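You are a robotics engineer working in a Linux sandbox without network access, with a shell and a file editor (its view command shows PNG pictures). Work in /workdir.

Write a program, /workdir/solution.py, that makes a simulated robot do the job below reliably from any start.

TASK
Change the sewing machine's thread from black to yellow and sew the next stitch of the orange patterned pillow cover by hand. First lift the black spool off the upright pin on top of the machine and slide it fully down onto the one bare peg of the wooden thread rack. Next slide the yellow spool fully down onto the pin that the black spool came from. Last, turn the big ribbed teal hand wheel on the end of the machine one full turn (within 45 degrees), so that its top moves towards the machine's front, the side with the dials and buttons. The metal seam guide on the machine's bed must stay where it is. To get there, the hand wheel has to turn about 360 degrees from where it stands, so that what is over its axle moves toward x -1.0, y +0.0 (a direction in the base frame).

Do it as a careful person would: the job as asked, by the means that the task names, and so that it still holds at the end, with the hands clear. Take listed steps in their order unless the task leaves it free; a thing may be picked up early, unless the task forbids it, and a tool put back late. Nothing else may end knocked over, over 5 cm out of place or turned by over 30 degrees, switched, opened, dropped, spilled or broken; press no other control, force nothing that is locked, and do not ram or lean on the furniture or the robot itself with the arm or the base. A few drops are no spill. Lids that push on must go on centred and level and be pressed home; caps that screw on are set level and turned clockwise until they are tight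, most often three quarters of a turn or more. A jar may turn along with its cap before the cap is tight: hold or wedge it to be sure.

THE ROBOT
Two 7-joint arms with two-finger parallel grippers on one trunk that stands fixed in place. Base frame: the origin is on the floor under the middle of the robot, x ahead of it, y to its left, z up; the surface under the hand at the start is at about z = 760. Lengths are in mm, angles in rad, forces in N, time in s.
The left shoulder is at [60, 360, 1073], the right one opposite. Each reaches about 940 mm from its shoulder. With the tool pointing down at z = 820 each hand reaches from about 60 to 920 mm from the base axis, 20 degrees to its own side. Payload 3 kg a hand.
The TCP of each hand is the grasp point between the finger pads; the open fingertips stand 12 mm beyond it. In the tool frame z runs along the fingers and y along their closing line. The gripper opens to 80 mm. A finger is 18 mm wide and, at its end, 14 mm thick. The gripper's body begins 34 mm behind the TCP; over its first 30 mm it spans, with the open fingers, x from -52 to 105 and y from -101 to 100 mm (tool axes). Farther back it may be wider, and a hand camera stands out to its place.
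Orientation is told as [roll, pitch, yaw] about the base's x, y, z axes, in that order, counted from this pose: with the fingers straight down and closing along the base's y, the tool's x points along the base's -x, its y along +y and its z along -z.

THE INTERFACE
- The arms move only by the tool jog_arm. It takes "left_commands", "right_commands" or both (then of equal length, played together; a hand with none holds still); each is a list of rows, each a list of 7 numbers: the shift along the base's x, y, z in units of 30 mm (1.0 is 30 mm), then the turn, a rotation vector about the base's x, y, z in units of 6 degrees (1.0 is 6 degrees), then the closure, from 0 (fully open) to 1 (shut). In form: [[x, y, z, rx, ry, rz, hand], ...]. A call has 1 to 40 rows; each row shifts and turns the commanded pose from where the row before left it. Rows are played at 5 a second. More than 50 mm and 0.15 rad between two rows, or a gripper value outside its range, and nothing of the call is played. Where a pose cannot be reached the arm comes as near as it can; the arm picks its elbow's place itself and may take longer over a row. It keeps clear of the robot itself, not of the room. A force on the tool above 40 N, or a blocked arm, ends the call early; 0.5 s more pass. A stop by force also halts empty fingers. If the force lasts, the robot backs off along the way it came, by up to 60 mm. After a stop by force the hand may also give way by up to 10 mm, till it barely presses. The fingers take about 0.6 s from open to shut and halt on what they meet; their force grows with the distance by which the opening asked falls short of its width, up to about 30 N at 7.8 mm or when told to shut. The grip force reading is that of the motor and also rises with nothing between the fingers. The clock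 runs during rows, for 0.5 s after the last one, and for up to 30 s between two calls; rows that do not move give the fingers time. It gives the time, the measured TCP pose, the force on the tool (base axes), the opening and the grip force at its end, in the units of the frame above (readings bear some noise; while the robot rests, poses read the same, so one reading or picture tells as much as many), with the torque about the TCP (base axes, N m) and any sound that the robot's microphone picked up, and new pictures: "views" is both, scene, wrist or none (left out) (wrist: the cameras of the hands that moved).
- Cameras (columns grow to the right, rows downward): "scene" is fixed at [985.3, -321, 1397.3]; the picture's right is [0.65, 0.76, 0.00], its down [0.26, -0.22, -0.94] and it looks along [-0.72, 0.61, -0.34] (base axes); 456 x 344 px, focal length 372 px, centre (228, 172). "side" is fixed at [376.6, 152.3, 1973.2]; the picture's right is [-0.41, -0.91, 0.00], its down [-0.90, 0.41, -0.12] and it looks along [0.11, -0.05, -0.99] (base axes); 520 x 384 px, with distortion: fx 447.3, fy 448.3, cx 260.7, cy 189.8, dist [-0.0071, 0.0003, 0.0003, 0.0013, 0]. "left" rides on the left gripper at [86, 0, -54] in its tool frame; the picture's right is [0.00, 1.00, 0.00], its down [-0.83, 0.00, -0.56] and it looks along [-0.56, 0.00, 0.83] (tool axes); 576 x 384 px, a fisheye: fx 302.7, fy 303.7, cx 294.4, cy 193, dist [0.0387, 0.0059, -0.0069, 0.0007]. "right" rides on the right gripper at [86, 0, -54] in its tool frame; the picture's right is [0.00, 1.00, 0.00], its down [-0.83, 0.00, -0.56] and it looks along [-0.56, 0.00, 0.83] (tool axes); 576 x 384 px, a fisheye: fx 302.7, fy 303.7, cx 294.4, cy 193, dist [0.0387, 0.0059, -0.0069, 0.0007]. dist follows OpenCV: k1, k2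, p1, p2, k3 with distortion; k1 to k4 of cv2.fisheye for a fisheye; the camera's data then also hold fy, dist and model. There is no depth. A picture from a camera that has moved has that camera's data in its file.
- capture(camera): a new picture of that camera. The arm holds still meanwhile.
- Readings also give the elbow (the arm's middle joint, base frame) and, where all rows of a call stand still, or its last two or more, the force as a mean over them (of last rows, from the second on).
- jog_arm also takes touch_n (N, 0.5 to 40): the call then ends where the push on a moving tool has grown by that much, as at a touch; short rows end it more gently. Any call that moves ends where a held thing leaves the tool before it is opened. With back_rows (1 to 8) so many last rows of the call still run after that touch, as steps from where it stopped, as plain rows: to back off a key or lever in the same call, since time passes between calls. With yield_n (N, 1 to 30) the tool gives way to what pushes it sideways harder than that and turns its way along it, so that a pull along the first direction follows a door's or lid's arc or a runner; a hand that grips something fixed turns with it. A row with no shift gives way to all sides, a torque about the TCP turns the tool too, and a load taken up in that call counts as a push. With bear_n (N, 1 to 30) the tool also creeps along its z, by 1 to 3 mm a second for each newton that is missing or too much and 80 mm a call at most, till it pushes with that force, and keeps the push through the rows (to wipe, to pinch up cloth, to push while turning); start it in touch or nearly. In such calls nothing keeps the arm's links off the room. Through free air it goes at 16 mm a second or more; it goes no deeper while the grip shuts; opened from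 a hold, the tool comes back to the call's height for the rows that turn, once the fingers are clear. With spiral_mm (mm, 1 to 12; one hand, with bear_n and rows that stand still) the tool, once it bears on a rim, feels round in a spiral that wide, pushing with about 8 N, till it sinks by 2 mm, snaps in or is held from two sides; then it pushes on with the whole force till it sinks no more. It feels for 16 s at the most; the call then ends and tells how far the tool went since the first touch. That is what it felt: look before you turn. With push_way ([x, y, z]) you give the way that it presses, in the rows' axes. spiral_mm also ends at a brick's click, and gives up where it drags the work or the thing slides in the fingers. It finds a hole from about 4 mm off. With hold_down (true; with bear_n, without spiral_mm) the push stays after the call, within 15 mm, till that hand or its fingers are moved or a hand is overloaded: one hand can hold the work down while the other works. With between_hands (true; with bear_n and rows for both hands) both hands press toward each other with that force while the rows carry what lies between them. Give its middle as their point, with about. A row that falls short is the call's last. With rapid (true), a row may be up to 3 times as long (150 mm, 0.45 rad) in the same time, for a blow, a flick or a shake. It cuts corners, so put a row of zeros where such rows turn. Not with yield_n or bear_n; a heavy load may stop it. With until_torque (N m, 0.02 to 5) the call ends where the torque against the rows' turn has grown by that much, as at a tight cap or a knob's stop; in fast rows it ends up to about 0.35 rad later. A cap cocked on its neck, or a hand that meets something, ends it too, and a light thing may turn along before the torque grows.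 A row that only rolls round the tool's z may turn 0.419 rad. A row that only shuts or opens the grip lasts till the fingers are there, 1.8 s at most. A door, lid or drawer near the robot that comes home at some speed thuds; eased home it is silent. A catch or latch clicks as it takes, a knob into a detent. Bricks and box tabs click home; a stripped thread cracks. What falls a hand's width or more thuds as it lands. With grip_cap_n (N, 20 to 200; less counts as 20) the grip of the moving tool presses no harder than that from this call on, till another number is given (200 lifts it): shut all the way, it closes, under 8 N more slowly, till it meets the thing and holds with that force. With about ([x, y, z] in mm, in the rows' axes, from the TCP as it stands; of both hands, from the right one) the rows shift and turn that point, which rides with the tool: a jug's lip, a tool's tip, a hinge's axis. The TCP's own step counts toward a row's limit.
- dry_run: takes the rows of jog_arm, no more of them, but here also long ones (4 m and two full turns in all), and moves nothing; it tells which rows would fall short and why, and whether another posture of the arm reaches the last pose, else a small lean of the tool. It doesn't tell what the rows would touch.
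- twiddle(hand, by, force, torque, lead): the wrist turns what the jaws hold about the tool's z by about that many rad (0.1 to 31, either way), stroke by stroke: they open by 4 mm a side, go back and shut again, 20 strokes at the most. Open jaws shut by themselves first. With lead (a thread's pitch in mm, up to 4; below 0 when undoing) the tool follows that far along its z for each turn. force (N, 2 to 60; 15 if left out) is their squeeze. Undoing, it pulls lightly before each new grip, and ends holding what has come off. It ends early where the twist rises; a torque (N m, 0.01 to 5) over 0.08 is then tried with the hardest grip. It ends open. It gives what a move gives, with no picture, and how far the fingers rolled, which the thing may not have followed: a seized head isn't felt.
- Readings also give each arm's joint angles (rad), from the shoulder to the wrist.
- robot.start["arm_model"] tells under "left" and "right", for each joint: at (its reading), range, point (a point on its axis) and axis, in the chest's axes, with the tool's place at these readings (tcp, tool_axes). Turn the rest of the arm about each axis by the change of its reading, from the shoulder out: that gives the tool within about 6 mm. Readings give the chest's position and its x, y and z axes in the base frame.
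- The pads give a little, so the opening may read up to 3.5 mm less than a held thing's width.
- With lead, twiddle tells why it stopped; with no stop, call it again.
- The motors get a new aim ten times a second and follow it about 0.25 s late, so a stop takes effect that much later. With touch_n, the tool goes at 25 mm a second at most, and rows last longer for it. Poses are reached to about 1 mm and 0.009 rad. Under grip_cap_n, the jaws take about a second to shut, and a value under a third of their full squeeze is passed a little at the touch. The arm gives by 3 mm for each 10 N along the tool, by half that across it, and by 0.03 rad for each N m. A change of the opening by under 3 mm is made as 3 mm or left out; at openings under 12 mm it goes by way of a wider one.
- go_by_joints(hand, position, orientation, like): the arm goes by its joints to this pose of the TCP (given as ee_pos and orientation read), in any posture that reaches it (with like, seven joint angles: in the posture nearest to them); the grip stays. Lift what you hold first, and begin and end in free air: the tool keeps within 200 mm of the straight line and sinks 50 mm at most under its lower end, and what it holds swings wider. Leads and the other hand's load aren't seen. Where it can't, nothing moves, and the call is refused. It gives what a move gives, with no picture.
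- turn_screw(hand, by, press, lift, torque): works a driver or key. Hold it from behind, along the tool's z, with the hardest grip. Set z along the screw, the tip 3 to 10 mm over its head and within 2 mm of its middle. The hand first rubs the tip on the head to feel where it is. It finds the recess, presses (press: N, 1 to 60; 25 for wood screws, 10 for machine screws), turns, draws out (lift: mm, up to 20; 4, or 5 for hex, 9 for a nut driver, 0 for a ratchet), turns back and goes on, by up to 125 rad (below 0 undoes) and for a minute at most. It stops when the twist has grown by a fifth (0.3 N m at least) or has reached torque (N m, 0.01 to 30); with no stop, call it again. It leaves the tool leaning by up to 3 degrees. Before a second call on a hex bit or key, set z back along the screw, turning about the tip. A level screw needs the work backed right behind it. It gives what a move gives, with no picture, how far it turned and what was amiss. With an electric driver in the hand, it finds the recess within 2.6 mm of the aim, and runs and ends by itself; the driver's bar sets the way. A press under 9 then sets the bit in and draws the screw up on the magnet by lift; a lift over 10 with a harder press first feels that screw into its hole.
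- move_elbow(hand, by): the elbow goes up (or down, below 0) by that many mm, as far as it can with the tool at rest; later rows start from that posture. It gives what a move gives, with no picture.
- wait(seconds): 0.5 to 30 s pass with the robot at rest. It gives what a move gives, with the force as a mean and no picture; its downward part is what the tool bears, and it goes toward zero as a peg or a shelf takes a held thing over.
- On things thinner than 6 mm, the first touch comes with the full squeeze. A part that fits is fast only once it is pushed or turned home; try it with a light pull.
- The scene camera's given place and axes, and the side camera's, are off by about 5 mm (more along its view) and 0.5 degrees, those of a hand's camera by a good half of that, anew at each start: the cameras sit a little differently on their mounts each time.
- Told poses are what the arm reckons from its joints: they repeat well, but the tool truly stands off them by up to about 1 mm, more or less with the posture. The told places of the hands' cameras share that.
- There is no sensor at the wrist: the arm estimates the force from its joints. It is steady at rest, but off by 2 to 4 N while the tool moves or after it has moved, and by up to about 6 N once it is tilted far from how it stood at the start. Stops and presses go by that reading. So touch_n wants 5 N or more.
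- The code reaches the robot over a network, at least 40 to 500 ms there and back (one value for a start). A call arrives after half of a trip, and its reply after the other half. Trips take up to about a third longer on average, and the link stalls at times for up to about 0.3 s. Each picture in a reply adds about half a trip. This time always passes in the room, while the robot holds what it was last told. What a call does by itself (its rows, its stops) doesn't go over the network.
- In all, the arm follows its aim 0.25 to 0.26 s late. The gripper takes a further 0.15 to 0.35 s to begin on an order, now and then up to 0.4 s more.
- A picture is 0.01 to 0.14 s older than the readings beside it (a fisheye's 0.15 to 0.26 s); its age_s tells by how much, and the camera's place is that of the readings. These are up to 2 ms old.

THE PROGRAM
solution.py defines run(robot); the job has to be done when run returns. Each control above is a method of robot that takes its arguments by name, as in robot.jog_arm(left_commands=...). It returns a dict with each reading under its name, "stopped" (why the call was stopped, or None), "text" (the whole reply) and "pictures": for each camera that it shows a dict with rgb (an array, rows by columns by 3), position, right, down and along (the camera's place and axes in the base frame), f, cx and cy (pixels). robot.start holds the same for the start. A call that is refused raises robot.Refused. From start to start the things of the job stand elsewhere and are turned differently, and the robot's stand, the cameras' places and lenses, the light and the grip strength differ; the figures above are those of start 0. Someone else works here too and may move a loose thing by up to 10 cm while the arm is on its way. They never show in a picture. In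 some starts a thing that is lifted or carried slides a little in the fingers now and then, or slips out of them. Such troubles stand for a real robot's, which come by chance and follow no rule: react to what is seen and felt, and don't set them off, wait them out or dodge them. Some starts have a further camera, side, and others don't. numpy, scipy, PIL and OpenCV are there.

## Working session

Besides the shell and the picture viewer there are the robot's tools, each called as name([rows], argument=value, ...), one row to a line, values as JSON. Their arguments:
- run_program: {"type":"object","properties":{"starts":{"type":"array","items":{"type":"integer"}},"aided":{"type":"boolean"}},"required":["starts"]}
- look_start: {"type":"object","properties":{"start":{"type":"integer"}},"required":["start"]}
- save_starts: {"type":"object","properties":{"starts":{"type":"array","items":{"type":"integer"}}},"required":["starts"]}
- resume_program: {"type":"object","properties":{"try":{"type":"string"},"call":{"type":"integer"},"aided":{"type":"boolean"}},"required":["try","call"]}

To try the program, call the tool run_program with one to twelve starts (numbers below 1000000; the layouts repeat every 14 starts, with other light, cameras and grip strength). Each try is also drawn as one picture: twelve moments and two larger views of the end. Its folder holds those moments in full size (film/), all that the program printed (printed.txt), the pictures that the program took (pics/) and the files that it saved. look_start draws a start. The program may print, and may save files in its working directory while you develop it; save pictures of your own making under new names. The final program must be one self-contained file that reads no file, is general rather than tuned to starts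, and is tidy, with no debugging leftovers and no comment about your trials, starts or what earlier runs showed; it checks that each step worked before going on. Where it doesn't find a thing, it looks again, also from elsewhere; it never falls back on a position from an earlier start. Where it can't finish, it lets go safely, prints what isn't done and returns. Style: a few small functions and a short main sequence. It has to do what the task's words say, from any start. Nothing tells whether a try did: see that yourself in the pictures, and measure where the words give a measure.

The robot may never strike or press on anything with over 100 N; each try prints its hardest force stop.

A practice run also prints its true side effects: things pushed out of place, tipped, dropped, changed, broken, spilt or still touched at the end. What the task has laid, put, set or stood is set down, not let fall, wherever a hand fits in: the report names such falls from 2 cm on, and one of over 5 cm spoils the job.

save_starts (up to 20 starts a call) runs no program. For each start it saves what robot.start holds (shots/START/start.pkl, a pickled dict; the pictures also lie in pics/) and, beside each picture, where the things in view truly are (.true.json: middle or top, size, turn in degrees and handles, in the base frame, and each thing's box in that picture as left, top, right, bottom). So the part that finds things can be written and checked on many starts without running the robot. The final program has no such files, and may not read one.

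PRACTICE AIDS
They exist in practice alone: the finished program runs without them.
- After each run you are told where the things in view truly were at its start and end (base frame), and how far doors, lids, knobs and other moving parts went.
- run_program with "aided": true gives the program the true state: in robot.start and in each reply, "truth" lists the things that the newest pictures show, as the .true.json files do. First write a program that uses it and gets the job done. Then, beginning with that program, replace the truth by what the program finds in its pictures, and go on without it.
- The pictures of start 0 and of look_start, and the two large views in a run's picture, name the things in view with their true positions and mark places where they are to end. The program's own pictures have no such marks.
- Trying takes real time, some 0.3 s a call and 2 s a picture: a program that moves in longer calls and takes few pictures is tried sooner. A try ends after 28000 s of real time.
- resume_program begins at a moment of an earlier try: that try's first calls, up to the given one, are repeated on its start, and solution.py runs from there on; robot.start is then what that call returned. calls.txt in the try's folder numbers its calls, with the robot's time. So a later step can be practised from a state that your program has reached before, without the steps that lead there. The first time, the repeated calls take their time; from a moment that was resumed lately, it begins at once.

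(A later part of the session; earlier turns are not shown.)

run_program(starts=[28,15,30,31,24,33,25], aided=true)

```text
start 28: the program ran to its end; ended at 76 s after 30 calls; force stops 0; side effects: none; picture: runs/016_start28/film.png
truly, at the start (base frame, mm): thread spool middle [622.0, 322.0, 1082.0], turned -90.0 degrees; middle front peg of the thread rack top [306.0, 50.0, 773.0], turned -90.0 degrees; thread spool middle [438.0, 177.0, 788.0], turned -58.0 degrees; spool pin top [622.0, 322.0, 1054.0], turned -90.0 degrees; hand wheel middle [608.0, 190.0, 1006.0], turned to 0.0 degrees (shut 0.0, open 360.0); magnetic seam guide middle [608.0, 476.0, 846.0], turned -90.0 degrees; carrying handle middle [635.0, 415.0, 1060.0], turned to -0.0 degrees (shut 0.0, open 90.0); winder spindle middle [592.0, 254.0, 1062.0], turned to -0.0 degrees (shut 0.0, open 360.0); stitch pattern dial middle [551.0, 260.0, 1008.0], turned to -60.0 degrees (shut -60.0, open 60.0); speed slider middle [554.0, 402.0, 982.0], slid to 0.0 (shut 0.0, open 48.0); reverse button middle [558.0, 446.0, 981.0], slid to -0.0 (shut 0.0, open 4.0); thread tension dial middle [551.0, 545.0, 1008.0], turned to 0.0 degrees (shut -80.0, open 80.0); sew button middle [558.0, 476.0, 981.0], slid to -0.0 (shut 0.0, open 4.0)
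truly, at the end (base frame, mm): thread spool middle [622.0, 322.0, 1082.0], turned -90.0 degrees; middle front peg of the thread rack top [306.0, 50.0, 773.0], turned -90.0 degrees; thread spool middle [438.0, 177.0, 788.0], turned -58.0 degrees; spool pin top [622.0, 322.0, 1054.0], turned -90.0 degrees; hand wheel middle [608.0, 190.0, 1006.0], turned to 358.5 degrees (shut 0.0, open 360.0); magnetic seam guide middle [608.0, 476.0, 846.0], turned -90.0 degrees; thread tension dial middle [551.0, 545.0, 1008.0], turned to 0.0 degrees (shut -80.0, open 80.0); sew button middle [558.0, 476.0, 981.0], slid to -0.0 (shut 0.0, open 4.0); reverse button middle [558.0, 446.0, 981.0], slid to -0.0 (shut 0.0, open 4.0); speed slider middle [554.0, 402.0, 982.0], slid to 0.0 (shut 0.0, open 48.0); carrying handle middle [635.0, 415.0, 1060.0], turned to -0.0 degrees (shut 0.0, open 90.0)
truly, parts that move: hand wheel turns from 0 (shut) to 360 (open) degrees: 0 at the start, 0 to 358.7 on the way, 358.5 at the end; carrying handle turns from 0 (shut) to 90 (open) degrees: -0 at the start, -0 to -0 on the way, -0 at the end; winder spindle turns from 0 (shut) to 360 (open) degrees: -0 at the start, -0 to -0 on the way, 0 at the end; stitch pattern dial turns from -60 (shut) to 60 (open) degrees: -60 at the start, -60 to -60 on the way, -60 at the end; speed slider slides from 0 (shut) to 48 (open) mm: 0 at the start, 0 to 0 on the way, 0 at the end; reverse button slides from 0 (shut) to 4 (open) mm: -0 at the start, -0 to -0 on the way, -0 at the end; thread tension dial turns from -80 (shut) to 80 (open) degrees: 0 at the start, 0 to 0 on the way, 0 at the end; sew button slides from 0 (shut) to 4 (open) mm: -0 at the start, -0 to -0 on the way, -0 at the end
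Done

start 15: the program ran to its end; ended at 78 s after 30 calls; force stops 0; side effects: none; picture: runs/016_start15/film.png
truly, at the start (base frame, mm): thread spool middle [722.0, 272.0, 1082.0], turned -90.0 degrees; middle front peg of the thread rack top [406.0, 0.0, 773.0], turned -90.0 degrees; thread spool middle [531.0, 200.0, 788.0], turned -24.0 degrees; spool pin top [722.0, 272.0, 1054.0], turned -90.0 degrees; hand wheel middle [708.0, 140.0, 1006.0], turned to 0.0 degrees (shut 0.0, open 360.0); magnetic seam guide middle [708.0, 426.0, 846.0], turned -90.0 degrees; carrying handle middle [735.0, 365.0, 1060.0], turned to -0.0 degrees (shut 0.0, open 90.0); winder spindle middle [692.0, 204.0, 1062.0], turned to -0.0 degrees (shut 0.0, open 360.0); thread tension dial middle [651.0, 495.0, 1008.0], turned to 0.0 degrees (shut -80.0, open 80.0); speed slider middle [654.0, 352.0, 982.0], slid to 0.0 (shut 0.0, open 48.0); reverse button middle [658.0, 396.0, 981.0], slid to -0.0 (shut 0.0, open 4.0); sew button middle [658.0, 426.0, 981.0], slid to -0.0 (shut 0.0, open 4.0); stitch pattern dial middle [651.0, 210.0, 1008.0], turned to -60.0 degrees (shut -60.0, open 60.0)
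truly, at the end (base frame, mm): thread spool middle [722.0, 272.0, 1082.0], turned -90.0 degrees; middle front peg of the thread rack top [406.0, 0.0, 773.0], turned -90.0 degrees; thread spool middle [531.0, 200.0, 788.0], turned -24.0 degrees; spool pin top [722.0, 272.0, 1054.0], turned -90.0 degrees; hand wheel middle [708.0, 140.0, 1006.0], turned to 356.7 degrees (shut 0.0, open 360.0); magnetic seam guide middle [708.0, 426.0, 846.0], turned -90.0 degrees; thread tension dial middle [651.0, 495.0, 1008.0], turned to -0.0 degrees (shut -80.0, open 80.0)
truly, parts that move: hand wheel turns from 0 (shut) to 360 (open) degrees: 0 at the start, 0 to 356.7 on the way, 356.7 at the end; carrying handle turns from 0 (shut) to 90 (open) degrees: -0 at the start, -0 to -0 on the way, -0 at the end; winder spindle turns from 0 (shut) to 360 (open) degrees: -0 at the start, -0 to -0 on the way, -0 at the end; thread tension dial turns from -80 (shut) to 80 (open) degrees: 0 at the start, 0 to 0 on the way, -0 at the end; speed slider slides from 0 (shut) to 48 (open) mm: 0 at the start, 0 to 0 on the way, 0 at the end; reverse button slides from 0 (shut) to 4 (open) mm: -0 at the start, -0 to -0 on the way, -0 at the end; sew button slides from 0 (shut) to 4 (open) mm: -0 at the start, -0 to -0 on the way, -0 at the end; stitch pattern dial turns from -60 (shut) to 60 (open) degrees: -60 at the start, -60 to -60 on the way, -60 at the end
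Done

start 30: the program ran to its end; ended at 78 s after 30 calls; force stops 0; side effects: none; picture: runs/016_start30/film.png
truly, at the start (base frame, mm): thread spool middle [672.0, 222.0, 1082.0], turned -90.0 degrees; middle front peg of the thread rack top [356.0, -50.0, 773.0], turned -90.0 degrees; thread spool middle [481.0, 174.0, 788.0], turned -49.0 degrees; spool pin top [672.0, 222.0, 1054.0], turned -90.0 degrees; hand wheel middle [658.0, 90.0, 1006.0], turned to 0.0 degrees (shut 0.0, open 360.0); magnetic seam guide middle [658.0, 376.0, 846.0], turned -90.0 degrees; carrying handle middle [685.0, 315.0, 1060.0], turned to -0.0 degrees (shut 0.0, open 90.0); thread tension dial middle [601.0, 445.0, 1008.0], turned to 0.0 degrees (shut -80.0, open 80.0); winder spindle middle [642.0, 154.0, 1062.0], turned to -0.0 degrees (shut 0.0, open 360.0); reverse button middle [608.0, 346.0, 981.0], slid to -0.0 (shut 0.0, open 4.0); sew button middle [608.0, 376.0, 981.0], slid to -0.0 (shut 0.0, open 4.0); speed slider middle [604.0, 302.0, 982.0], slid to 0.0 (shut 0.0, open 48.0); stitch pattern dial middle [601.0, 160.0, 1008.0], turned to -60.0 degrees (shut -60.0, open 60.0); presser foot lever middle [719.0, 410.0, 957.0], turned to -0.0 degrees (shut 0.0, open 70.0)
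truly, at the end (base frame, mm): thread spool middle [672.0, 222.0, 1082.0], turned -90.0 degrees; middle front peg of the thread rack top [356.0, -50.0, 773.0], turned -90.0 degrees; thread spool middle [481.0, 174.0, 788.0], turned -49.0 degrees; spool pin top [672.0, 222.0, 1054.0], turned -90.0 degrees; hand wheel middle [658.0, 90.0, 1006.0], turned to 358.7 degrees (shut 0.0, open 360.0); magnetic seam guide middle [658.0, 376.0, 846.0], turned -90.0 degrees; thread tension dial middle [601.0, 445.0, 1008.0], turned to -0.0 degrees (shut -80.0, open 80.0)
truly, parts that move: hand wheel turns from 0 (shut) to 360 (open) degrees: 0 at the start, 0 to 358.7 on the way, 358.7 at the end; carrying handle turns from 0 (shut) to 90 (open) degrees: -0 at the start, -0 to -0 on the way, -0 at the end; thread tension dial turns from -80 (shut) to 80 (open) degrees: 0 at the start, 0 to 0 on the way, -0 at the end; winder spindle turns from 0 (shut) to 360 (open) degrees: -0 at the start, -0 to -0 on the way, -0 at the end; reverse button slides from 0 (shut) to 4 (open) mm: -0 at the start, -0 to -0 on the way, -0 at the end; sew button slides from 0 (shut) to 4 (open) mm: -0 at the start, -0 to -0 on the way, -0 at the end; speed slider slides from 0 (shut) to 48 (open) mm: 0 at the start, 0 to 0 on the way, 0 at the end; stitch pattern dial turns from -60 (shut) to 60 (open) degrees: -60 at the start, -60 to -60 on the way, -60 at the end
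Done

start 31: the program ran to its end; ended at 82 s after 30 calls; force stops 0; side effects: none; picture: runs/016_start31/film.png
truly, at the start (base frame, mm): thread spool middle [722.0, 322.0, 1082.0], turned -90.0 degrees; middle front peg of the thread rack top [406.0, 50.0, 773.0], turned -90.0 degrees; thread spool middle [530.0, 295.0, 788.0], turned -80.0 degrees; spool pin top [722.0, 322.0, 1054.0], turned -90.0 degrees; hand wheel middle [708.0, 190.0, 1006.0], turned to 0.0 degrees (shut 0.0, open 360.0); magnetic seam guide middle [708.0, 476.0, 846.0], turned -90.0 degrees; winder spindle middle [692.0, 254.0, 1062.0], turned to -0.0 degrees (shut 0.0, open 360.0); carrying handle middle [735.0, 415.0, 1060.0], turned to -0.0 degrees (shut 0.0, open 90.0); stitch pattern dial middle [651.0, 260.0, 1008.0], turned to -60.0 degrees (shut -60.0, open 60.0); speed slider middle [654.0, 402.0, 982.0], slid to 0.0 (shut 0.0, open 48.0); reverse button middle [658.0, 446.0, 981.0], slid to -0.0 (shut 0.0, open 4.0); sew button middle [658.0, 476.0, 981.0], slid to -0.0 (shut 0.0, open 4.0); thread tension dial middle [651.0, 545.0, 1008.0], turned to 0.0 degrees (shut -80.0, open 80.0); stitch length dial middle [652.0, 260.0, 916.0], turned to -30.0 degrees (shut -90.0, open 90.0); sewing machine middle [683.0, 389.0, 931.0], turned -90.0 degrees; presser foot lever middle [769.0, 510.0, 957.0], turned to -0.0 degrees (shut 0.0, open 70.0)
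truly, at the end (base frame, mm): thread spool middle [722.0, 322.0, 1082.0], turned -90.0 degrees; middle front peg of the thread rack top [406.0, 50.0, 773.0], turned -90.0 degrees; thread spool middle [530.0, 295.0, 788.0], turned -80.0 degrees; spool pin top [722.0, 322.0, 1054.0], turned -90.0 degrees; hand wheel middle [708.0, 190.0, 1006.0], turned to 357.7 degrees (shut 0.0, open 360.0); magnetic seam guide middle [708.0, 476.0, 846.0], turned -90.0 degrees; thread tension dial middle [651.0, 545.0, 1008.0], turned to 0.0 degrees (shut -80.0, open 80.0)
truly, parts that move: hand wheel turns from 0 (shut) to 360 (open) degrees: 0 at the start, 0 to 357.7 on the way, 357.7 at the end; winder spindle turns from 0 (shut) to 360 (open) degrees: -0 at the start, -0 to -0 on the way, 0 at the end; carrying handle turns from 0 (shut) to 90 (open) degrees: -0 at the start, -0 to -0 on the way, -0 at the end; stitch pattern dial turns from -60 (shut) to 60 (open) degrees: -60 at the start, -60 to -60 on the way, -60 at the end; speed slider slides from 0 (shut) to 48 (open) mm: 0 at the start, 0 to 0 on the way, 0 at the end; reverse button slides from 0 (shut) to 4 (open) mm: -0 at the start, -0 to -0 on the way, -0 at the end; sew button slides from 0 (shut) to 4 (open) mm: -0 at the start, -0 to -0 on the way, -0 at the end; thread tension dial turns from -80 (shut) to 80 (open) degrees: 0 at the start, 0 to 0 on the way, 0 at the end
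Done

start 24: the program ran to its end; ended at 79 s after 30 calls; force stops 0; side effects: none; picture: runs/016_start24/film.png
truly, at the start (base frame, mm): thread spool middle [672.0, 272.0, 1082.0], turned -90.0 degrees; middle front peg of the thread rack top [356.0, 0.0, 773.0], turned -90.0 degrees; thread spool middle [483.0, 435.0, 788.0], turned -128.0 degrees; spool pin top [672.0, 272.0, 1054.0], turned -90.0 degrees; hand wheel middle [658.0, 140.0, 1006.0], turned to 0.0 degrees (shut 0.0, open 360.0); magnetic seam guide middle [658.0, 426.0, 846.0], turned -90.0 degrees; carrying handle middle [685.0, 365.0, 1060.0], turned to -0.0 degrees (shut 0.0, open 90.0); thread tension dial middle [601.0, 495.0, 1008.0], turned to 0.0 degrees (shut -80.0, open 80.0); sew button middle [608.0, 426.0, 981.0], slid to -0.0 (shut 0.0, open 4.0); reverse button middle [608.0, 396.0, 981.0], slid to -0.0 (shut 0.0, open 4.0); speed slider middle [604.0, 352.0, 982.0], slid to 0.0 (shut 0.0, open 48.0); winder spindle middle [642.0, 204.0, 1062.0], turned to -0.0 degrees (shut 0.0, open 360.0); stitch pattern dial middle [601.0, 210.0, 1008.0], turned to -60.0 degrees (shut -60.0, open 60.0); presser foot lever middle [719.0, 460.0, 957.0], turned to -0.0 degrees (shut 0.0, open 70.0)
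truly, at the end (base frame, mm): thread spool middle [672.0, 272.0, 1082.0], turned -90.0 degrees; middle front peg of the thread rack top [356.0, 0.0, 773.0], turned -90.0 degrees; thread spool middle [483.0, 435.0, 788.0], turned -128.0 degrees; spool pin top [672.0, 272.0, 1054.0], turned -90.0 degrees; hand wheel middle [658.0, 140.0, 1006.0], turned to 359.4 degrees (shut 0.0, open 360.0); magnetic seam guide middle [658.0, 426.0, 846.0], turned -90.0 degrees; thread tension dial middle [601.0, 495.0, 1008.0], turned to 0.0 degrees (shut -80.0, open 80.0); sew button middle [608.0, 426.0, 981.0], slid to -0.0 (shut 0.0, open 4.0)
truly, parts that move: hand wheel turns from 0 (shut) to 360 (open) degrees: 0 at the start, 0 to 359.4 on the way, 359.4 at the end; carrying handle turns from 0 (shut) to 90 (open) degrees: -0 at the start, -0 to -0 on the way, -0 at the end; thread tension dial turns from -80 (shut) to 80 (open) degrees: 0 at the start, 0 to 0 on the way, 0 at the end; sew button slides from 0 (shut) to 4 (open) mm: -0 at the start, -0 to -0 on the way, -0 at the end; reverse button slides from 0 (shut) to 4 (open) mm: -0 at the start, -0 to -0 on the way, -0 at the end; speed slider slides from 0 (shut) to 48 (open) mm: 0 at the start, 0 to 0 on the way, 0 at the end; winder spindle turns from 0 (shut) to 360 (open) degrees: -0 at the start, -0 to -0 on the way, -0 at the end; stitch pattern dial turns from -60 (shut) to 60 (open) degrees: -60 at the start, -60 to -60 on the way, -60 at the end
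Done

start 33: the program ran to its end; ended at 75 s after 30 calls; force stops 0; side effects: none; picture: runs/016_start33/film.png
truly, at the start (base frame, mm): thread spool middle [622.0, 272.0, 1082.0], turned -90.0 degrees; middle front peg of the thread rack top [306.0, 0.0, 773.0], turned -90.0 degrees; thread spool middle [442.0, 228.0, 788.0], turned 70.0 degrees; spool pin top [622.0, 272.0, 1054.0], turned -90.0 degrees; hand wheel middle [608.0, 140.0, 1006.0], turned to 0.0 degrees (shut 0.0, open 360.0); magnetic seam guide middle [608.0, 426.0, 846.0], turned -90.0 degrees; winder spindle middle [592.0, 204.0, 1062.0], turned to -0.0 degrees (shut 0.0, open 360.0); carrying handle middle [635.0, 365.0, 1060.0], turned to -0.0 degrees (shut 0.0, open 90.0); stitch pattern dial middle [551.0, 210.0, 1008.0], turned to -60.0 degrees (shut -60.0, open 60.0); speed slider middle [554.0, 352.0, 982.0], slid to 0.0 (shut 0.0, open 48.0); reverse button middle [558.0, 396.0, 981.0], slid to -0.0 (shut 0.0, open 4.0); thread tension dial middle [551.0, 495.0, 1008.0], turned to 0.0 degrees (shut -80.0, open 80.0); sew button middle [558.0, 426.0, 981.0], slid to -0.0 (shut 0.0, open 4.0)
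truly, at the end (base frame, mm): thread spool middle [622.0, 272.0, 1082.0], turned -90.0 degrees; middle front peg of the thread rack top [306.0, 0.0, 773.0], turned -90.0 degrees; thread spool middle [442.0, 228.0, 788.0], turned 70.0 degrees; spool pin top [622.0, 272.0, 1054.0], turned -90.0 degrees; hand wheel middle [608.0, 140.0, 1006.0], turned to 360.0 degrees (shut 0.0, open 360.0); magnetic seam guide middle [608.0, 426.0, 846.0], turned -90.0 degrees; thread tension dial middle [551.0, 495.0, 1008.0], turned to -0.0 degrees (shut -80.0, open 80.0); sew button middle [558.0, 426.0, 981.0], slid to -0.0 (shut 0.0, open 4.0); reverse button middle [558.0, 396.0, 981.0], slid to -0.0 (shut 0.0, open 4.0); speed slider middle [554.0, 352.0, 982.0], slid to 0.0 (shut 0.0, open 48.0)
truly, parts that move: hand wheel turns from 0 (shut) to 360 (open) degrees: 0 at the start, 0 to 360.1 on the way, 360 at the end; winder spindle turns from 0 (shut) to 360 (open) degrees: -0 at the start, -0 to -0 on the way, 0 at the end; carrying handle turns from 0 (shut) to 90 (open) degrees: -0 at the start, -0 to -0 on the way, -0 at the end; stitch pattern dial turns from -60 (shut) to 60 (open) degrees: -60 at the start, -60 to -60 on the way, -60 at the end; speed slider slides from 0 (shut) to 48 (open) mm: 0 at the start, 0 to 0 on the way, 0 at the end; reverse button slides from 0 (shut) to 4 (open) mm: -0 at the start, -0 to -0 on the way, -0 at the end; thread tension dial turns from -80 (shut) to 80 (open) degrees: 0 at the start, 0 to 0 on the way, -0 at the end; sew button slides from 0 (shut) to 4 (open) mm: -0 at the start, -0 to -0 on the way, -0 at the end
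Done

start 25: the program ran to its end; ended at 72 s after 30 calls; force stops 0; side effects: none; picture: runs/016_start25/film.png
truly, at the start (base frame, mm): thread spool middle [672.0, 322.0, 1082.0], turned -90.0 degrees; middle front peg of the thread rack top [356.0, 50.0, 773.0], turned -90.0 degrees; thread spool middle [427.0, 513.0, 788.0], turned -38.0 degrees; spool pin top [672.0, 322.0, 1054.0], turned -90.0 degrees; hand wheel middle [658.0, 190.0, 1006.0], turned to 0.0 degrees (shut 0.0, open 360.0); magnetic seam guide middle [658.0, 476.0, 846.0], turned -90.0 degrees; carrying handle middle [685.0, 415.0, 1060.0], turned to -0.0 degrees (shut 0.0, open 90.0); winder spindle middle [642.0, 254.0, 1062.0], turned to -0.0 degrees (shut 0.0, open 360.0)
truly, at the end (base frame, mm): thread spool middle [672.0, 322.0, 1082.0], turned -90.0 degrees; middle front peg of the thread rack top [356.0, 50.0, 773.0], turned -90.0 degrees; thread spool middle [427.0, 513.0, 788.0], turned -38.0 degrees; spool pin top [672.0, 322.0, 1054.0], turned -90.0 degrees; hand wheel middle [658.0, 190.0, 1006.0], turned to 357.7 degrees (shut 0.0, open 360.0); magnetic seam guide middle [658.0, 476.0, 846.0], turned -90.0 degrees; thread tension dial middle [601.0, 545.0, 1008.0], turned to -0.0 degrees (shut -80.0, open 80.0); reverse button middle [608.0, 446.0, 981.0], slid to -0.0 (shut 0.0, open 4.0)
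truly, parts that move: hand wheel turns from 0 (shut) to 360 (open) degrees: 0 at the start, 0 to 357.7 on the way, 357.7 at the end; carrying handle turns from 0 (shut) to 90 (open) degrees: -0 at the start, -0 to -0 on the way, -0 at the end; winder spindle turns from 0 (shut) to 360 (open) degrees: -0 at the start, -0 to -0 on the way, -0 at the end; thread tension dial turns from -80 (shut) to 80 (open) degrees: 0 at the start, 0 to 0 on the way, -0 at the end; sew button slides from 0 (shut) to 4 (open) mm: -0 at the start, -0 to -0 on the way, -0 at the end; reverse button slides from 0 (shut) to 4 (open) mm: -0 at the start, -0 to -0 on the way, -0 at the end; stitch pattern dial turns from -60 (shut) to 60 (open) degrees: -60 at the start, -60 to -60 on the way, -60 at the end; power switch turns from -12 (shut) to 12 (open) degrees: 12 at the start, 12 to 12 on the way, 12 at the end
Done
```

```bash
cd /workdir; for d in runs/016_start*; do echo $d; grep "^r" $d/out.txt | awk 'NR==4||NR==5||NR==10||NR==12||NR==21' | sed 's/F \[[^]]*\]//' | cut -c1-170; grep "wheel\|mark\|turned" $d/out.txt | tr -s ' ' | tr '\n' ';'; echo; done; ls runs/012_start15; cat runs/012_start15/printed.txt | tail -5; tail -3 runs/012_start15/calls.txt; ls runs/012_start15/film
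```

```text
runs/016_start15
r 14.7 [ 709.5 -111.  1167.    90.     0.     0. ] [ 0.2 -0.1  0. ]  q [0.4, 0.4, -0.4, 1.7, 1.7, 1.6, -0.5] w 79.9  
r 17.1 [ 709.5   49.  1007.    90.     0.     0. ] [ 0.1  0.  -0.6]  q [0.5, 0.7, -0.2, 1.6, 1.9, 1.4, -0.7] w 79.9  
r 32.1 [ 707.2  132.  1004.4   90.    90.     0. ] [-0.1  0.1  0.4]  q [0.5, 0.8, -0.1, 1.4, 1.9, 1.2, 0.9] w 79.9  
r 39.6 [ 707.2  132.  1004.4   90.   -95.     0. ] [0.6 0.  0.5]  q [0.7, 0.9, -0.3, 1.4, 2.0, 1.3, -2.3] w 69.9  
r 64.1 [ 707.2  104.  1004.4   90.   -81.     0. ] [-0.3  0.1  0.5]  q [0.7, 0.8, -0.3, 1.5, 2.0, 1.4, -2.1] w 79.5  
 wheel [ 4.01 -0.09 36.37] 0.54 fit#0; wheel [ 0.55 -5.08 36.99] 0.62 fit#1; mark 358.00 86.48; mark 187.00 72.14; turned 189.00; mark 355.00 92.18; turned 357.00;
runs/016_start24
r 15.2 [ 659.5 -111.  1167.    90.     0.     0. ] [-0.3  0.4  0.1]  q [0.4, 0.3, -0.4, 1.9, 1.7, 1.6, -0.6] w 80.1  
r 17.9 [ 659.5   49.  1007.    90.     0.     0. ] [-0.1 -0.1 -0.3]  q [0.5, 0.6, -0.2, 1.8, 1.9, 1.4, -0.8] w 80.1  
r 33.2 [ 657.3  132.  1006.    90.    90.     0. ] [ 0.1 -0.5  0.3]  q [0.6, 0.7, -0.1, 1.6, 1.9, 1.2, 0.8] w 80.1  
r 40.9 [ 657.3  132.  1006.    90.   -95.     0. ] [ 0.4 -0.6  0.1]  q [0.7, 0.7, -0.3, 1.6, 2.0, 1.3, -2.4] w 69.9  
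r 65.1 [ 657.3  104.  1006.    90.   -84.     0. ] [ 0.4 -0.4 -0.2]  q [0.7, 0.7, -0.3, 1.7, 2.0, 1.4, -2.2] w 79.6  
 wheel [ 1.64 -5.57 33.04] 0.66 fit#0; wheel [ 2.86 3.56 33.32] 0.63 fit#1; mark 0.00 122.70; mark 186.00 97.38; turned 186.00; mark 0.00 133.27; turned 360.00;
runs/016_start25
r 13.3 [ 659.5  -61.  1167.    90.     0.     0. ] [0.2 0.1 0.2]  q [0.5, 0.3, -0.3, 1.9, 1.7, 1.5, -0.6] w 80.0  
r 15.6 [ 659.5   99.  1007.    90.     0.     0. ] [-0.4 -0.1 -0.8]  q [0.6, 0.7, -0.2, 1.7, 2.0, 1.3, -0.8] w 80.0  
r 29.8 [ 657.9  182.  1005.9   90.    90.     0. ] [ 0.1 -0.2  0.9]  q [0.6, 0.8, -0.0, 1.5, 2.0, 1.1, 0.8] w 80.0  
r 37.1 [ 657.9  182.  1005.9   90.   -95.     0. ] [ 0.4 -0.1 -0.2]  q [0.8, 0.8, -0.3, 1.5, 2.1, 1.3, -2.4] w 69.8  
r 59.4 [ 657.9  154.  1005.9   90.   -82.     0. ] [0.2 0.  0.2]  q [0.8, 0.8, -0.3, 1.6, 2.1, 1.3, -2.2] w 79.5  
 wheel [ 1.88 -3.45 35.27] 0.61 fit#0; wheel [ 1.31 1.2 35.7 ] 0.63 fit#1; mark 358.00 93.60; mark 186.00 74.72; turned 188.00; mark 355.00 92.24; turned 357.00;
runs/016_start28
r 14.8 [ 609.5  -61.  1167.    90.     0.     0. ] [-0.2 -0.2  0.3]  q [0.5, 0.2, -0.4, 2.1, 1.7, 1.5, -0.6] w 80.0  
r 17.2 [ 609.5   99.  1007.    90.     0.     0. ] [-0.4  0.5 -0.7]  q [0.6, 0.6, -0.2, 1.9, 2.0, 1.3, -0.9] w 80.0  
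r 31.6 [ 607.9  182.  1005.3   90.    90.     0. ] [ 0.4 -0.5  0.8]  q [0.6, 0.6, -0.0, 1.7, 2.0, 1.2, 0.7] w 80.0  
r 39.1 [ 607.9  182.  1005.3   90.   -95.     0. ] [ 0.  -0.4  0.3]  q [0.9, 0.7, -0.3, 1.7, 2.1, 1.3, -2.5] w 69.8  
r 62.4 [ 607.9  154.  1005.3   90.   -83.     0. ] [0.8 0.2 0.4]  q [0.8, 0.6, -0.3, 1.8, 2.1, 1.3, -2.3] w 79.6  
 wheel [-1.16 -8.39 34.53] 0.51 fit#0; wheel [ 4.38 5. 34.79] 0.62 fit#1; mark 359.00 116.25; mark 186.00 87.62; turned 187.00; mark 358.00 102.85; turned 359.00;
runs/016_start30
r 14.8 [ 659.5 -161.  1167.    90.     0.     0. ] [ 0.2 -0.2  0. ]  q [0.4, 0.3, -0.5, 1.9, 1.7, 1.7, -0.6] w 80.0  
r 17.4 [ 659.5   -1.  1007.    90.     0.     0. ] [-0.2  0.4 -0.5]  q [0.6, 0.6, -0.3, 1.8, 1.9, 1.5, -0.8] w 80.0  
r 32.6 [ 658.5   82.  1005.3   90.    90.     0. ] [-0.1 -0.6  0.3]  q [0.6, 0.6, -0.2, 1.7, 1.9, 1.4, 0.8] w 80.0  
r 40.2 [ 658.5   82.  1005.3   90.   -95.     0. ] [-0.2  0.1  0.3]  q [0.8, 0.7, -0.4, 1.7, 2.0, 1.4, -2.4] w 69.8  
r 64.4 [ 658.5   54.  1005.3   90.   -83.     0. ] [ 0.2 -0.5 -0. ]  q [0.7, 0.7, -0.5, 1.8, 2.0, 1.5, -2.2] w 79.7  
 wheel [ 1.92 -0.35 34.02] 0.68 fit#0; wheel [ 0.09 -3.02 34.55] 0.60 fit#1; mark 358.00 100.05; mark 185.00 80.38; turned 187.00; mark 358.00 101.99; turned 360.00;
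runs/016_start31
r 15.9 [ 709.5  -61.  1167.    90.     0.     0. ] [ 0.5 -0.1 -0.4]  q [0.4, 0.4, -0.3, 1.7, 1.7, 1.5, -0.5] w 79.9  
r 18.7 [ 709.5   99.  1007.    90.     0.     0. ] [-0.7 -0.2  0.2]  q [0.5, 0.8, -0.2, 1.5, 1.9, 1.3, -0.7] w 79.9  
r 34.4 [ 707.8  182.  1005.8   90.    90.     0. ] [0.5 0.6 0.5]  q [0.6, 0.9, -0.0, 1.2, 1.9, 1.2, 0.9] w 79.9  
r 42.3 [ 707.8  182.  1005.8   90.   -95.     0. ] [0.6 0.7 0.4]  q [0.7, 0.9, -0.3, 1.2, 2.1, 1.3, -2.3] w 69.8  
r 68.2 [ 707.8  154.  1005.8   90.   -82.     0. ] [-0.5  0.6  0.5]  q [0.7, 0.9, -0.3, 1.3, 2.1, 1.3, -2.1] w 79.6  
 wheel [-0.98 -2.47 34.5 ] 0.53 fit#0; wheel [ 4.4 0.09 34.84] 0.67 fit#1; mark 358.00 106.98; mark 186.00 81.53; turned 188.00; mark 356.00 99.83; turned 358.00;
runs/016_start33
r 14.3 [ 609.5 -111.  1167.    90.     0.     0. ] [ 0.  -0.1  0.1]  q [0.5, 0.1, -0.4, 2.1, 1.7, 1.5, -0.6] w 79.9  
r 16.7 [ 609.5   49.  1007.    90.     0.     0. ] [-0.4  0.4 -0.1]  q [0.6, 0.5, -0.2, 2.0, 1.9, 1.4, -0.9] w 79.9  
r 31.1 [ 606.8  132.  1004.3   90.    90.     0. ] [ 0.4  0.  -0.2]  q [0.6, 0.6, -0.0, 1.8, 2.0, 1.2, 0.7] w 79.9  
r 38.8 [ 606.8  132.  1004.3   90.   -95.     0. ] [ 0.4 -0.2  0.9]  q [0.8, 0.6, -0.3, 1.8, 2.1, 1.3, -2.5] w 69.9  
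r 61.5 [ 606.8  104.  1004.3   90.   -84.     0. ] [ 0.3 -0.4  0.2]  q [0.8, 0.6, -0.4, 1.9, 2.1, 1.4, -2.3] w 79.5  
 wheel [ 3.73 -3.04 34.04] 0.65 fit#0; wheel [ 1.63 -2.36 34.47] 0.62 fit#1; mark 359.00 88.78; mark 185.00 78.63; turned 186.00; mark 359.00 100.59; turned 360.00;
calls.txt
film
film.png
fits.pkl
log.pkl
out.txt
pics
printed.txt
solution.py
Trying again: the spool is not in the fingers.
Trying again: the spool is not in the fingers.
Done.
286 584.3 s dry_run
287 590.3 s jog_arm
288 591.5 s jog_arm
00_0s.png
01_24s.png
02_47s.png
03_85s.png
04_106s.png
05_142s.png
06_178s.png
07_224s.png
08_282s.png
09_387s.png
10_490s.png
11_592s.png
```

```bash
cd /workdir; for d in runs/015_start*; do echo -n "$d "; grep "GRASP" $d/out.txt | awk '{printf "(%s %s %s) ", $2,$3,$4}'; echo; grep -c . $d/out.txt; done 2>&1 | paste - - | cut -c1-220; sed -n 1,60p runs/015_start23/out.txt | cut -c1-200
```

```text
runs/015_start22 ([ 672.38 322.24) ([466.99 319.92 797.24) 	204
runs/015_start23 ([ 670.98 271.65) ([ 669.78 271.27) ([427.86 368.36 798.43) 	216
runs/015_start24 ([ 672.71 271.56) ([483.65 434.37 798.49) 	199
runs/015_start25 ([ 672.44 323.29) ([426.73 513.88 797.88) 	208
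runs/015_start26 ([ 671.28 271.11) ([475.29 297.45 798.98) 	278
runs/015_start27 ([ 671.41 221.73) ([469.18 303.48 798.65) 	264
runs/015_start28 ([ 621.77 322.79) ([437.47 177.83 798.13) 	192
runs/015_start29 ([ 722.64 271.76) ([531.39 199.41 797.51) 	262
runs/015_start30 ([ 671.08 221.53) ([480.36 173.51 798.79) ([491.37 124.26 777.65) ([421.26 228.1 777.22) ([426.71 211.35 798.48) ([439.68 261.35 777.65) ([390.32 328.95 777.22) ([388.75 309.74 798.35) ([441.32 226.74 77
runs/015_start31 ([ 722.76 322.17) ([530.3 295.06 796.95) 	218
runs/015_start32 ([ 671.28 272.35) ([462.96 312.2 799.06) 	192
runs/015_start33 ([ 622.33 270.86) ([441.66 227.1 798.02) 	384
r 4.4 [ 300. -600. 1250.    0.    0.    0.] [-1.2 -0.6  0.4] F [-0.4 -1.5 -0.5] q [0.2, -0.9, -0.6, 2.2, -0.5, 1.7, -0.3] w 79.9  
r 5.3 [ 300. -600. 1250.    0.    0.    0.] [0.4 0.1 0.3] F [-0.4 -1.5 -0.8] q [0.2, -0.9, -0.6, 2.2, -0.5, 1.7, -0.3] w 79.9  
    guesses [(0.96, [668, 273, 1082, 0, 0, 28]), (0.67, [677, 276, 1064, -24, 14, 0]), (0.67, [911, 216, 850, -20, 20, 0]), (0.65, [908, 213, 868, 0, 0, 28])]
    heading 1.00 0.78
l 9.0 [ 330.  150. 1240.    0.   10.    0.] [-0.3 -0.3 -0.2] F [1.6 0.5 0.9] q [0.1, -0.6, 0.4, 2.2, 0.3, 1.7, 0.4] w 79.9  
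l 10.6 [ 330.  150. 1240.    0.   10.    0.] [-0.1  0.  -0.1] F [1.9 0.5 1. ] q [0.1, -0.6, 0.4, 2.2, 0.3, 1.7, 0.4] w 79.9 pic0 
    see_rack (array([379.54,  -0.04, 830.  ]), np.float64(0.2033647939395386))
l 13.5 [ 308.7   -0.  1008.4    0.     0.     0. ] [-0.5 -0.1  0.1] F [ 0.5  1.1 -0.7] q [0.1, -0.4, 0.9, 2.5, 0.4, 0.9, 0.7] w 79.9  
l 15.1 [ 308.7   -0.  1008.4    0.     0.     0. ] [ 0.6 -0.3 -0.4] F [ 1.4  0.4 -1.2] q [0.1, -0.4, 0.9, 2.5, 0.4, 0.9, 0.7] w 79.9 pic1 
l 17.4 [362.8 -20.  942.    0.    0.   50. ] [ 0.5 -0.  -0.6] F [-0.7  0.7  0.1] q [-0.3, 0.0, 1.2, 2.4, -0.1, 0.7, 1.8] w 79.9  
l 19.0 [362.8 -20.  942.    0.    0.   50. ] [-0.3  1.   0.6] F [-0.5  1.4  0.1] q [-0.3, 0.0, 1.2, 2.4, -0.0, 0.7, 1.8] w 79.9 pic2 
l 22.0 [404.9  -0.  932.6   0.   25.    0. ] [-0.5  0.6 -0.1] F [ 0.   1.1 -0.1] q [-0.4, 0.5, 1.1, 2.1, -0.1, 1.1, 0.9] w 79.9  
l 23.5 [404.9  -0.  932.6   0.   25.    0. ] [ 0.2  0.1 -0. ] F [ 0.4  1.5 -0.5] q [-0.4, 0.5, 1.1, 2.1, -0.1, 1.1, 0.9] w 79.9 pic3 
l 26.7 [364.6  21.3 942.    0.    0.  -55. ] [-0.1 -0.7  1.4] F [ 0.6  0.9 -0.9] q [-0.9, 0.3, 1.8, 2.5, -0.5, 0.8, 0.2] w 79.9  
l 28.3 [364.6  21.3 942.    0.    0.  -55. ] [-0.1 -0.2  0. ] F [ 1.1  0.6 -0.3] q [-0.9, 0.3, 1.7, 2.5, -0.5, 0.8, 0.2] w 79.9 pic4 
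l 31.2 [ 380.4    2.5  963.8    0.    15.  -110. ] [-0.3 -0.5 -0.2] F [0.  1.5 0.7] q [-0.6, 0.4, 1.5, 2.3, -0.7, 1.1, -0.5] w 79.9  
l 32.8 [ 380.4    2.5  963.8    0.    15.  -110. ] [ 0.5  0.2 -0.2] F [0.2 0.8 0.9] q [-0.6, 0.4, 1.5, 2.3, -0.7, 1.1, -0.5] w 79.9 pic5 
    mount [-2.9  -1.26 -4.    0.07 -0.37  0.48] [0.08 0.24 0.67] [9, 9, 9, 9, 9]
    see_rack (array([378.89,   0.24, 829.77]), np.float64(0.8755178315710437))
    taken [5 5 0 5 5 5 5 5 5 5]
l 37.9 [ 330.  150. 1240.    0.   10.    0.] [-0.5  0.2  1.1] F [-0.3  0.7 -0.4] q [-1.6, 0.8, 2.5, 2.2, -0.3, 1.7, 1.0] w 79.9  
l 39.4 [ 330.  150. 1240.    0.   10.    0.] [ 0.1 -0.7  0. ] F [-1.2  0.5 -0.6] q [-1.6, 0.8, 2.5, 2.2, -0.3, 1.7, 1.0] w 79.9 pic6 
    guesses [(0.73, [425, 369, 788, 0, 0, 28]), (0.48, [431, 375, 770, 20, 20, 0])]
l 43.6 [418.9 368.9 870.7   0.    0.    0.2] [-0.7 -1.1  0.3] F [-0.5 -0.1 -0.8] q [-1.9, 0.8, 1.6, 2.8, -1.2, 0.9, 0.8] w 79.9  
l 44.6 [418.9 368.9 870.7   0.    0.    0.2] [ 0.7  0.  -0.2] F [-0.4 -0.6 -0.2] q [-1.9, 0.8, 1.6, 2.8, -1.2, 0.9, 0.8] w 79.9  
l 46.4 [419.1 333.9 870.7   0.    0.    0.2] [ 0.4  0.7 -0.5] F [ 0.9  0.2 -1.1] q [-1.8, 0.8, 1.6, 2.8, -1.2, 0.9, 0.9] w 79.9 pic7 
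l 48.4 [418.8 403.9 870.7   0.    0.    0.2] [ 0.3  0.3 -0.6] F [1.2 0.1 0.5] q [-1.9, 0.8, 1.6, 2.7, -1.2, 0.9, 0.7] w 79.9 pic8 
l 50.2 [418.9 368.9 870.7   0.    0.    0.2] [ 0.6  0.1 -0.3] F [2.2 1.4 0.7] q [-1.9, 0.8, 1.6, 2.8, -1.2, 0.9, 0.8] w 79.9 pic9 
    see_rack None
    guesses [(1.0, [428, 369, 788, 0, 0, 28]), (0.75, [422, 366, 770, 27, 7, 0])]
    fit_spool [427.77 368.07 788.66  -0.08   0.11  28.  ] 0.80 1.00 fit#0
l 55.0 [ 662.   273.1 1165.     0.     0.     0.2] [ 0.2 -0.6 -1.2] F [1.5 1.1 0.4] q [-1.0, 0.6, 1.5, 1.6, -0.6, 1.5, 0.5] w 79.9  
l 55.9 [ 662.   273.1 1165.     0.     0.     0.2] [0.4 0.9 0. ] F [1.7 0.9 0.2] q [-1.0, 0.6, 1.5, 1.6, -0.6, 1.5, 0.5] w 79.9  
l 57.5 [ 662.2  238.1 1165.     0.     0.     0.2] [ 0.8  0.3 -0.2] F [-1.1  0.3  0.1] q [-0.9, 0.6, 1.5, 1.6, -0.6, 1.5, 0.6] w 79.9 pic10 
l 59.5 [ 661.8  308.1 1165.     0.     0.     0.2] [-0.1  0.1 -0.2] F [-0.2  0.4  0.4] q [-1.1, 0.6, 1.6, 1.6, -0.6, 1.5, 0.5] w 79.9 pic11 
l 61.3 [ 662.   273.1 1165.     0.     0.     0.2] [0.3 0.2 0.1] F [ 0.6  1.8 -0.2] q [-1.0, 0.6, 1.5, 1.6, -0.6, 1.5, 0.5] w 79.9 pic12 
    see_rack None
    guesses [(0.96, [671, 273, 1082, 0, 0, 28]), (0.75, [665, 270, 1064, 28, 0, 0])]
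    fit_spool [ 670.98  271.65 1080.66    0.07    0.1    28.  ] 0.90 0.92 fit#1
    heading 1.00 0.95
l 64.1 [ 671.   271.7 1160.7    0.     0.     1.1] [ 0.7 -0.1 -0.5] F [1.6 1.  0.1] q [-1.0, 0.6, 1.5, 1.6, -0.6, 1.5, 0.6] w 79.9  
l 65.0 [ 671.   271.7 1160.7    0.     0.     1.1] [-0.1  0.8  0.6] F [ 2.   0.5 -0.2] q [-1.0, 0.6, 1.5, 1.6, -0.6, 1.5, 0.6] w 79.9  
    GRASP [ 670.98  271.65 1090.66    0.      0.      1.1    44.     -7.33] [11.6]
l 66.8 [ 671.   271.7 1160.7    0.     0.     1.1] [0.  0.8 0.6] F [ 2.   0.6 -0.1] q [-1.0, 0.6, 1.5, 1.6, -0.6, 1.5, 0.6] w 44.0  
l 69.4 [ 671.   271.7 1115.7    0.     0.     1.1] [0.2 0.6 1. ] F [0.5 0.6 0.2] q [-1.0, 0.7, 1.5, 1.7, -0.7, 1.4, 0.6] w 44.0  
l 71.3 [ 670.8  271.  1090.7    0.     0.     1.1] [-0.3  0.5  0.8] F [-0.4  0.3  0.3] q [-1.0, 0.7, 1.5, 1.7, -0.7, 1.4, 0.6] w 44.0  
l 73.1 [ 670.8  271.  1090.7    0.     0.     1.1] [-0.2  0.5  0.6] F [-0.3  0.3  0.4] q [-1.0, 0.7, 1.5, 1.7, -0.7, 1.4, 0.6] w 21.5  
l 74.3 [ 670.8  271.  1096.7    0.     0.     1.1] [-0.2  0.6  0.5] F [ 1.2  0.4 -0.1] q [-1.0, 0.7, 1.5, 1.7, -0.7, 1.4, 0.6] w 21.5  
l 76.0 [ 670.8  271.  1161.7    0.     0.     1.1] [-0.3  0.8 -5.5] F [ 0.4  0.9 -0.3] q [-1.0, 0.6, 1.5, 1.6, -0.6, 1.5, 0.6] w 0.0 pic13 stopped in row 7 (left hand): the held thing left the tool; t
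    TROUBLE the spool is not in the fingers
l 77.2 [ 670.5  271.8 1156.2    0.     0.     1.1] [-0.1 -0.2 -0.1] F [ 0.5  0.8 -0.5] q [-1.0, 0.6, 1.5, 1.6, -0.6, 1.5, 0.6] w 43.7  
l 79.2 [ 670.5  271.8 1216.2    0.     0.     1.1] [ 0.2 -0.1  0.1] F [0.9 1.1 0.9] q [-0.9, 0.6, 1.5, 1.4, -0.6, 1.6, 0.5] w 43.7  
l 81.5 [ 500.  150. 1240.    0.    0.    0.] [-0.2  0.2 -0.2] F [0.  0.7 0. ] q [-1.4, 0.6, 2.1, 1.9, -0.5, 1.6, 0.8] w 43.7  
l 83.0 [ 500.  150. 1240.    0.    0.    0.] [ 0.4 -0.4 -0.1] F [ 0.   0.7 -0.3] q [-1.4, 0.6, 2.1, 1.9, -0.5, 1.6, 0.8] w 43.7 pic14 
    guesses [(0.87, [665, 273, 1082, 0, 0, 28]), (0.77, [665, 273, 1064, 27, 7, 0]), (0.57, [1040, 462, 788, 0, 0, 28]), (0.52, [707, 249, 1064, 14, 24, 0])]
l 86.2 [ 658.8  272.9 1164.7    0.     0.     1.1] [ 0.5  0.3 -0.9] F [0.9 0.1 0.8] q [-1.0, 0.6, 1.5, 1.6, -0.6, 1.5, 0.5] w 43.7  
l 87.2 [ 658.8  272.9 1164.7    0.     0.     1.1] [-0.5 -0.4  0.9] F [0.8 0.  0.6] q [-1.0, 0.6, 1.5, 1.6, -0.6, 1.5, 0.6] w 43.7  
l 88.7 [ 659.5  237.9 1164.7    0.     0.     1.1] [-0.5  0.3  0.6] F [ 2.2 -0.5 -0.6] q [-0.9, 0.6, 1.5, 1.6, -0.6, 1.5, 0.6] w 43.7 pic15 
l 90.5 [ 658.1  307.9 1164.7    0.     0.     1.1] [-0.6 -0.2  1.1] F [ 1.   0.1 -0.2] q [-1.1, 0.6, 1.5, 1.6, -0.6, 1.5, 0.5] w 43.7 pic16 
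l 92.2 [ 658.8  272.9 1164.7    0.     0.     1.1] [-0.8 -0.2  0.6] F [0.2 0.  0. ] q [-1.0, 0.6, 1.5, 1.6, -0.6, 1.5, 0.5] w 43.7 pic17 
```

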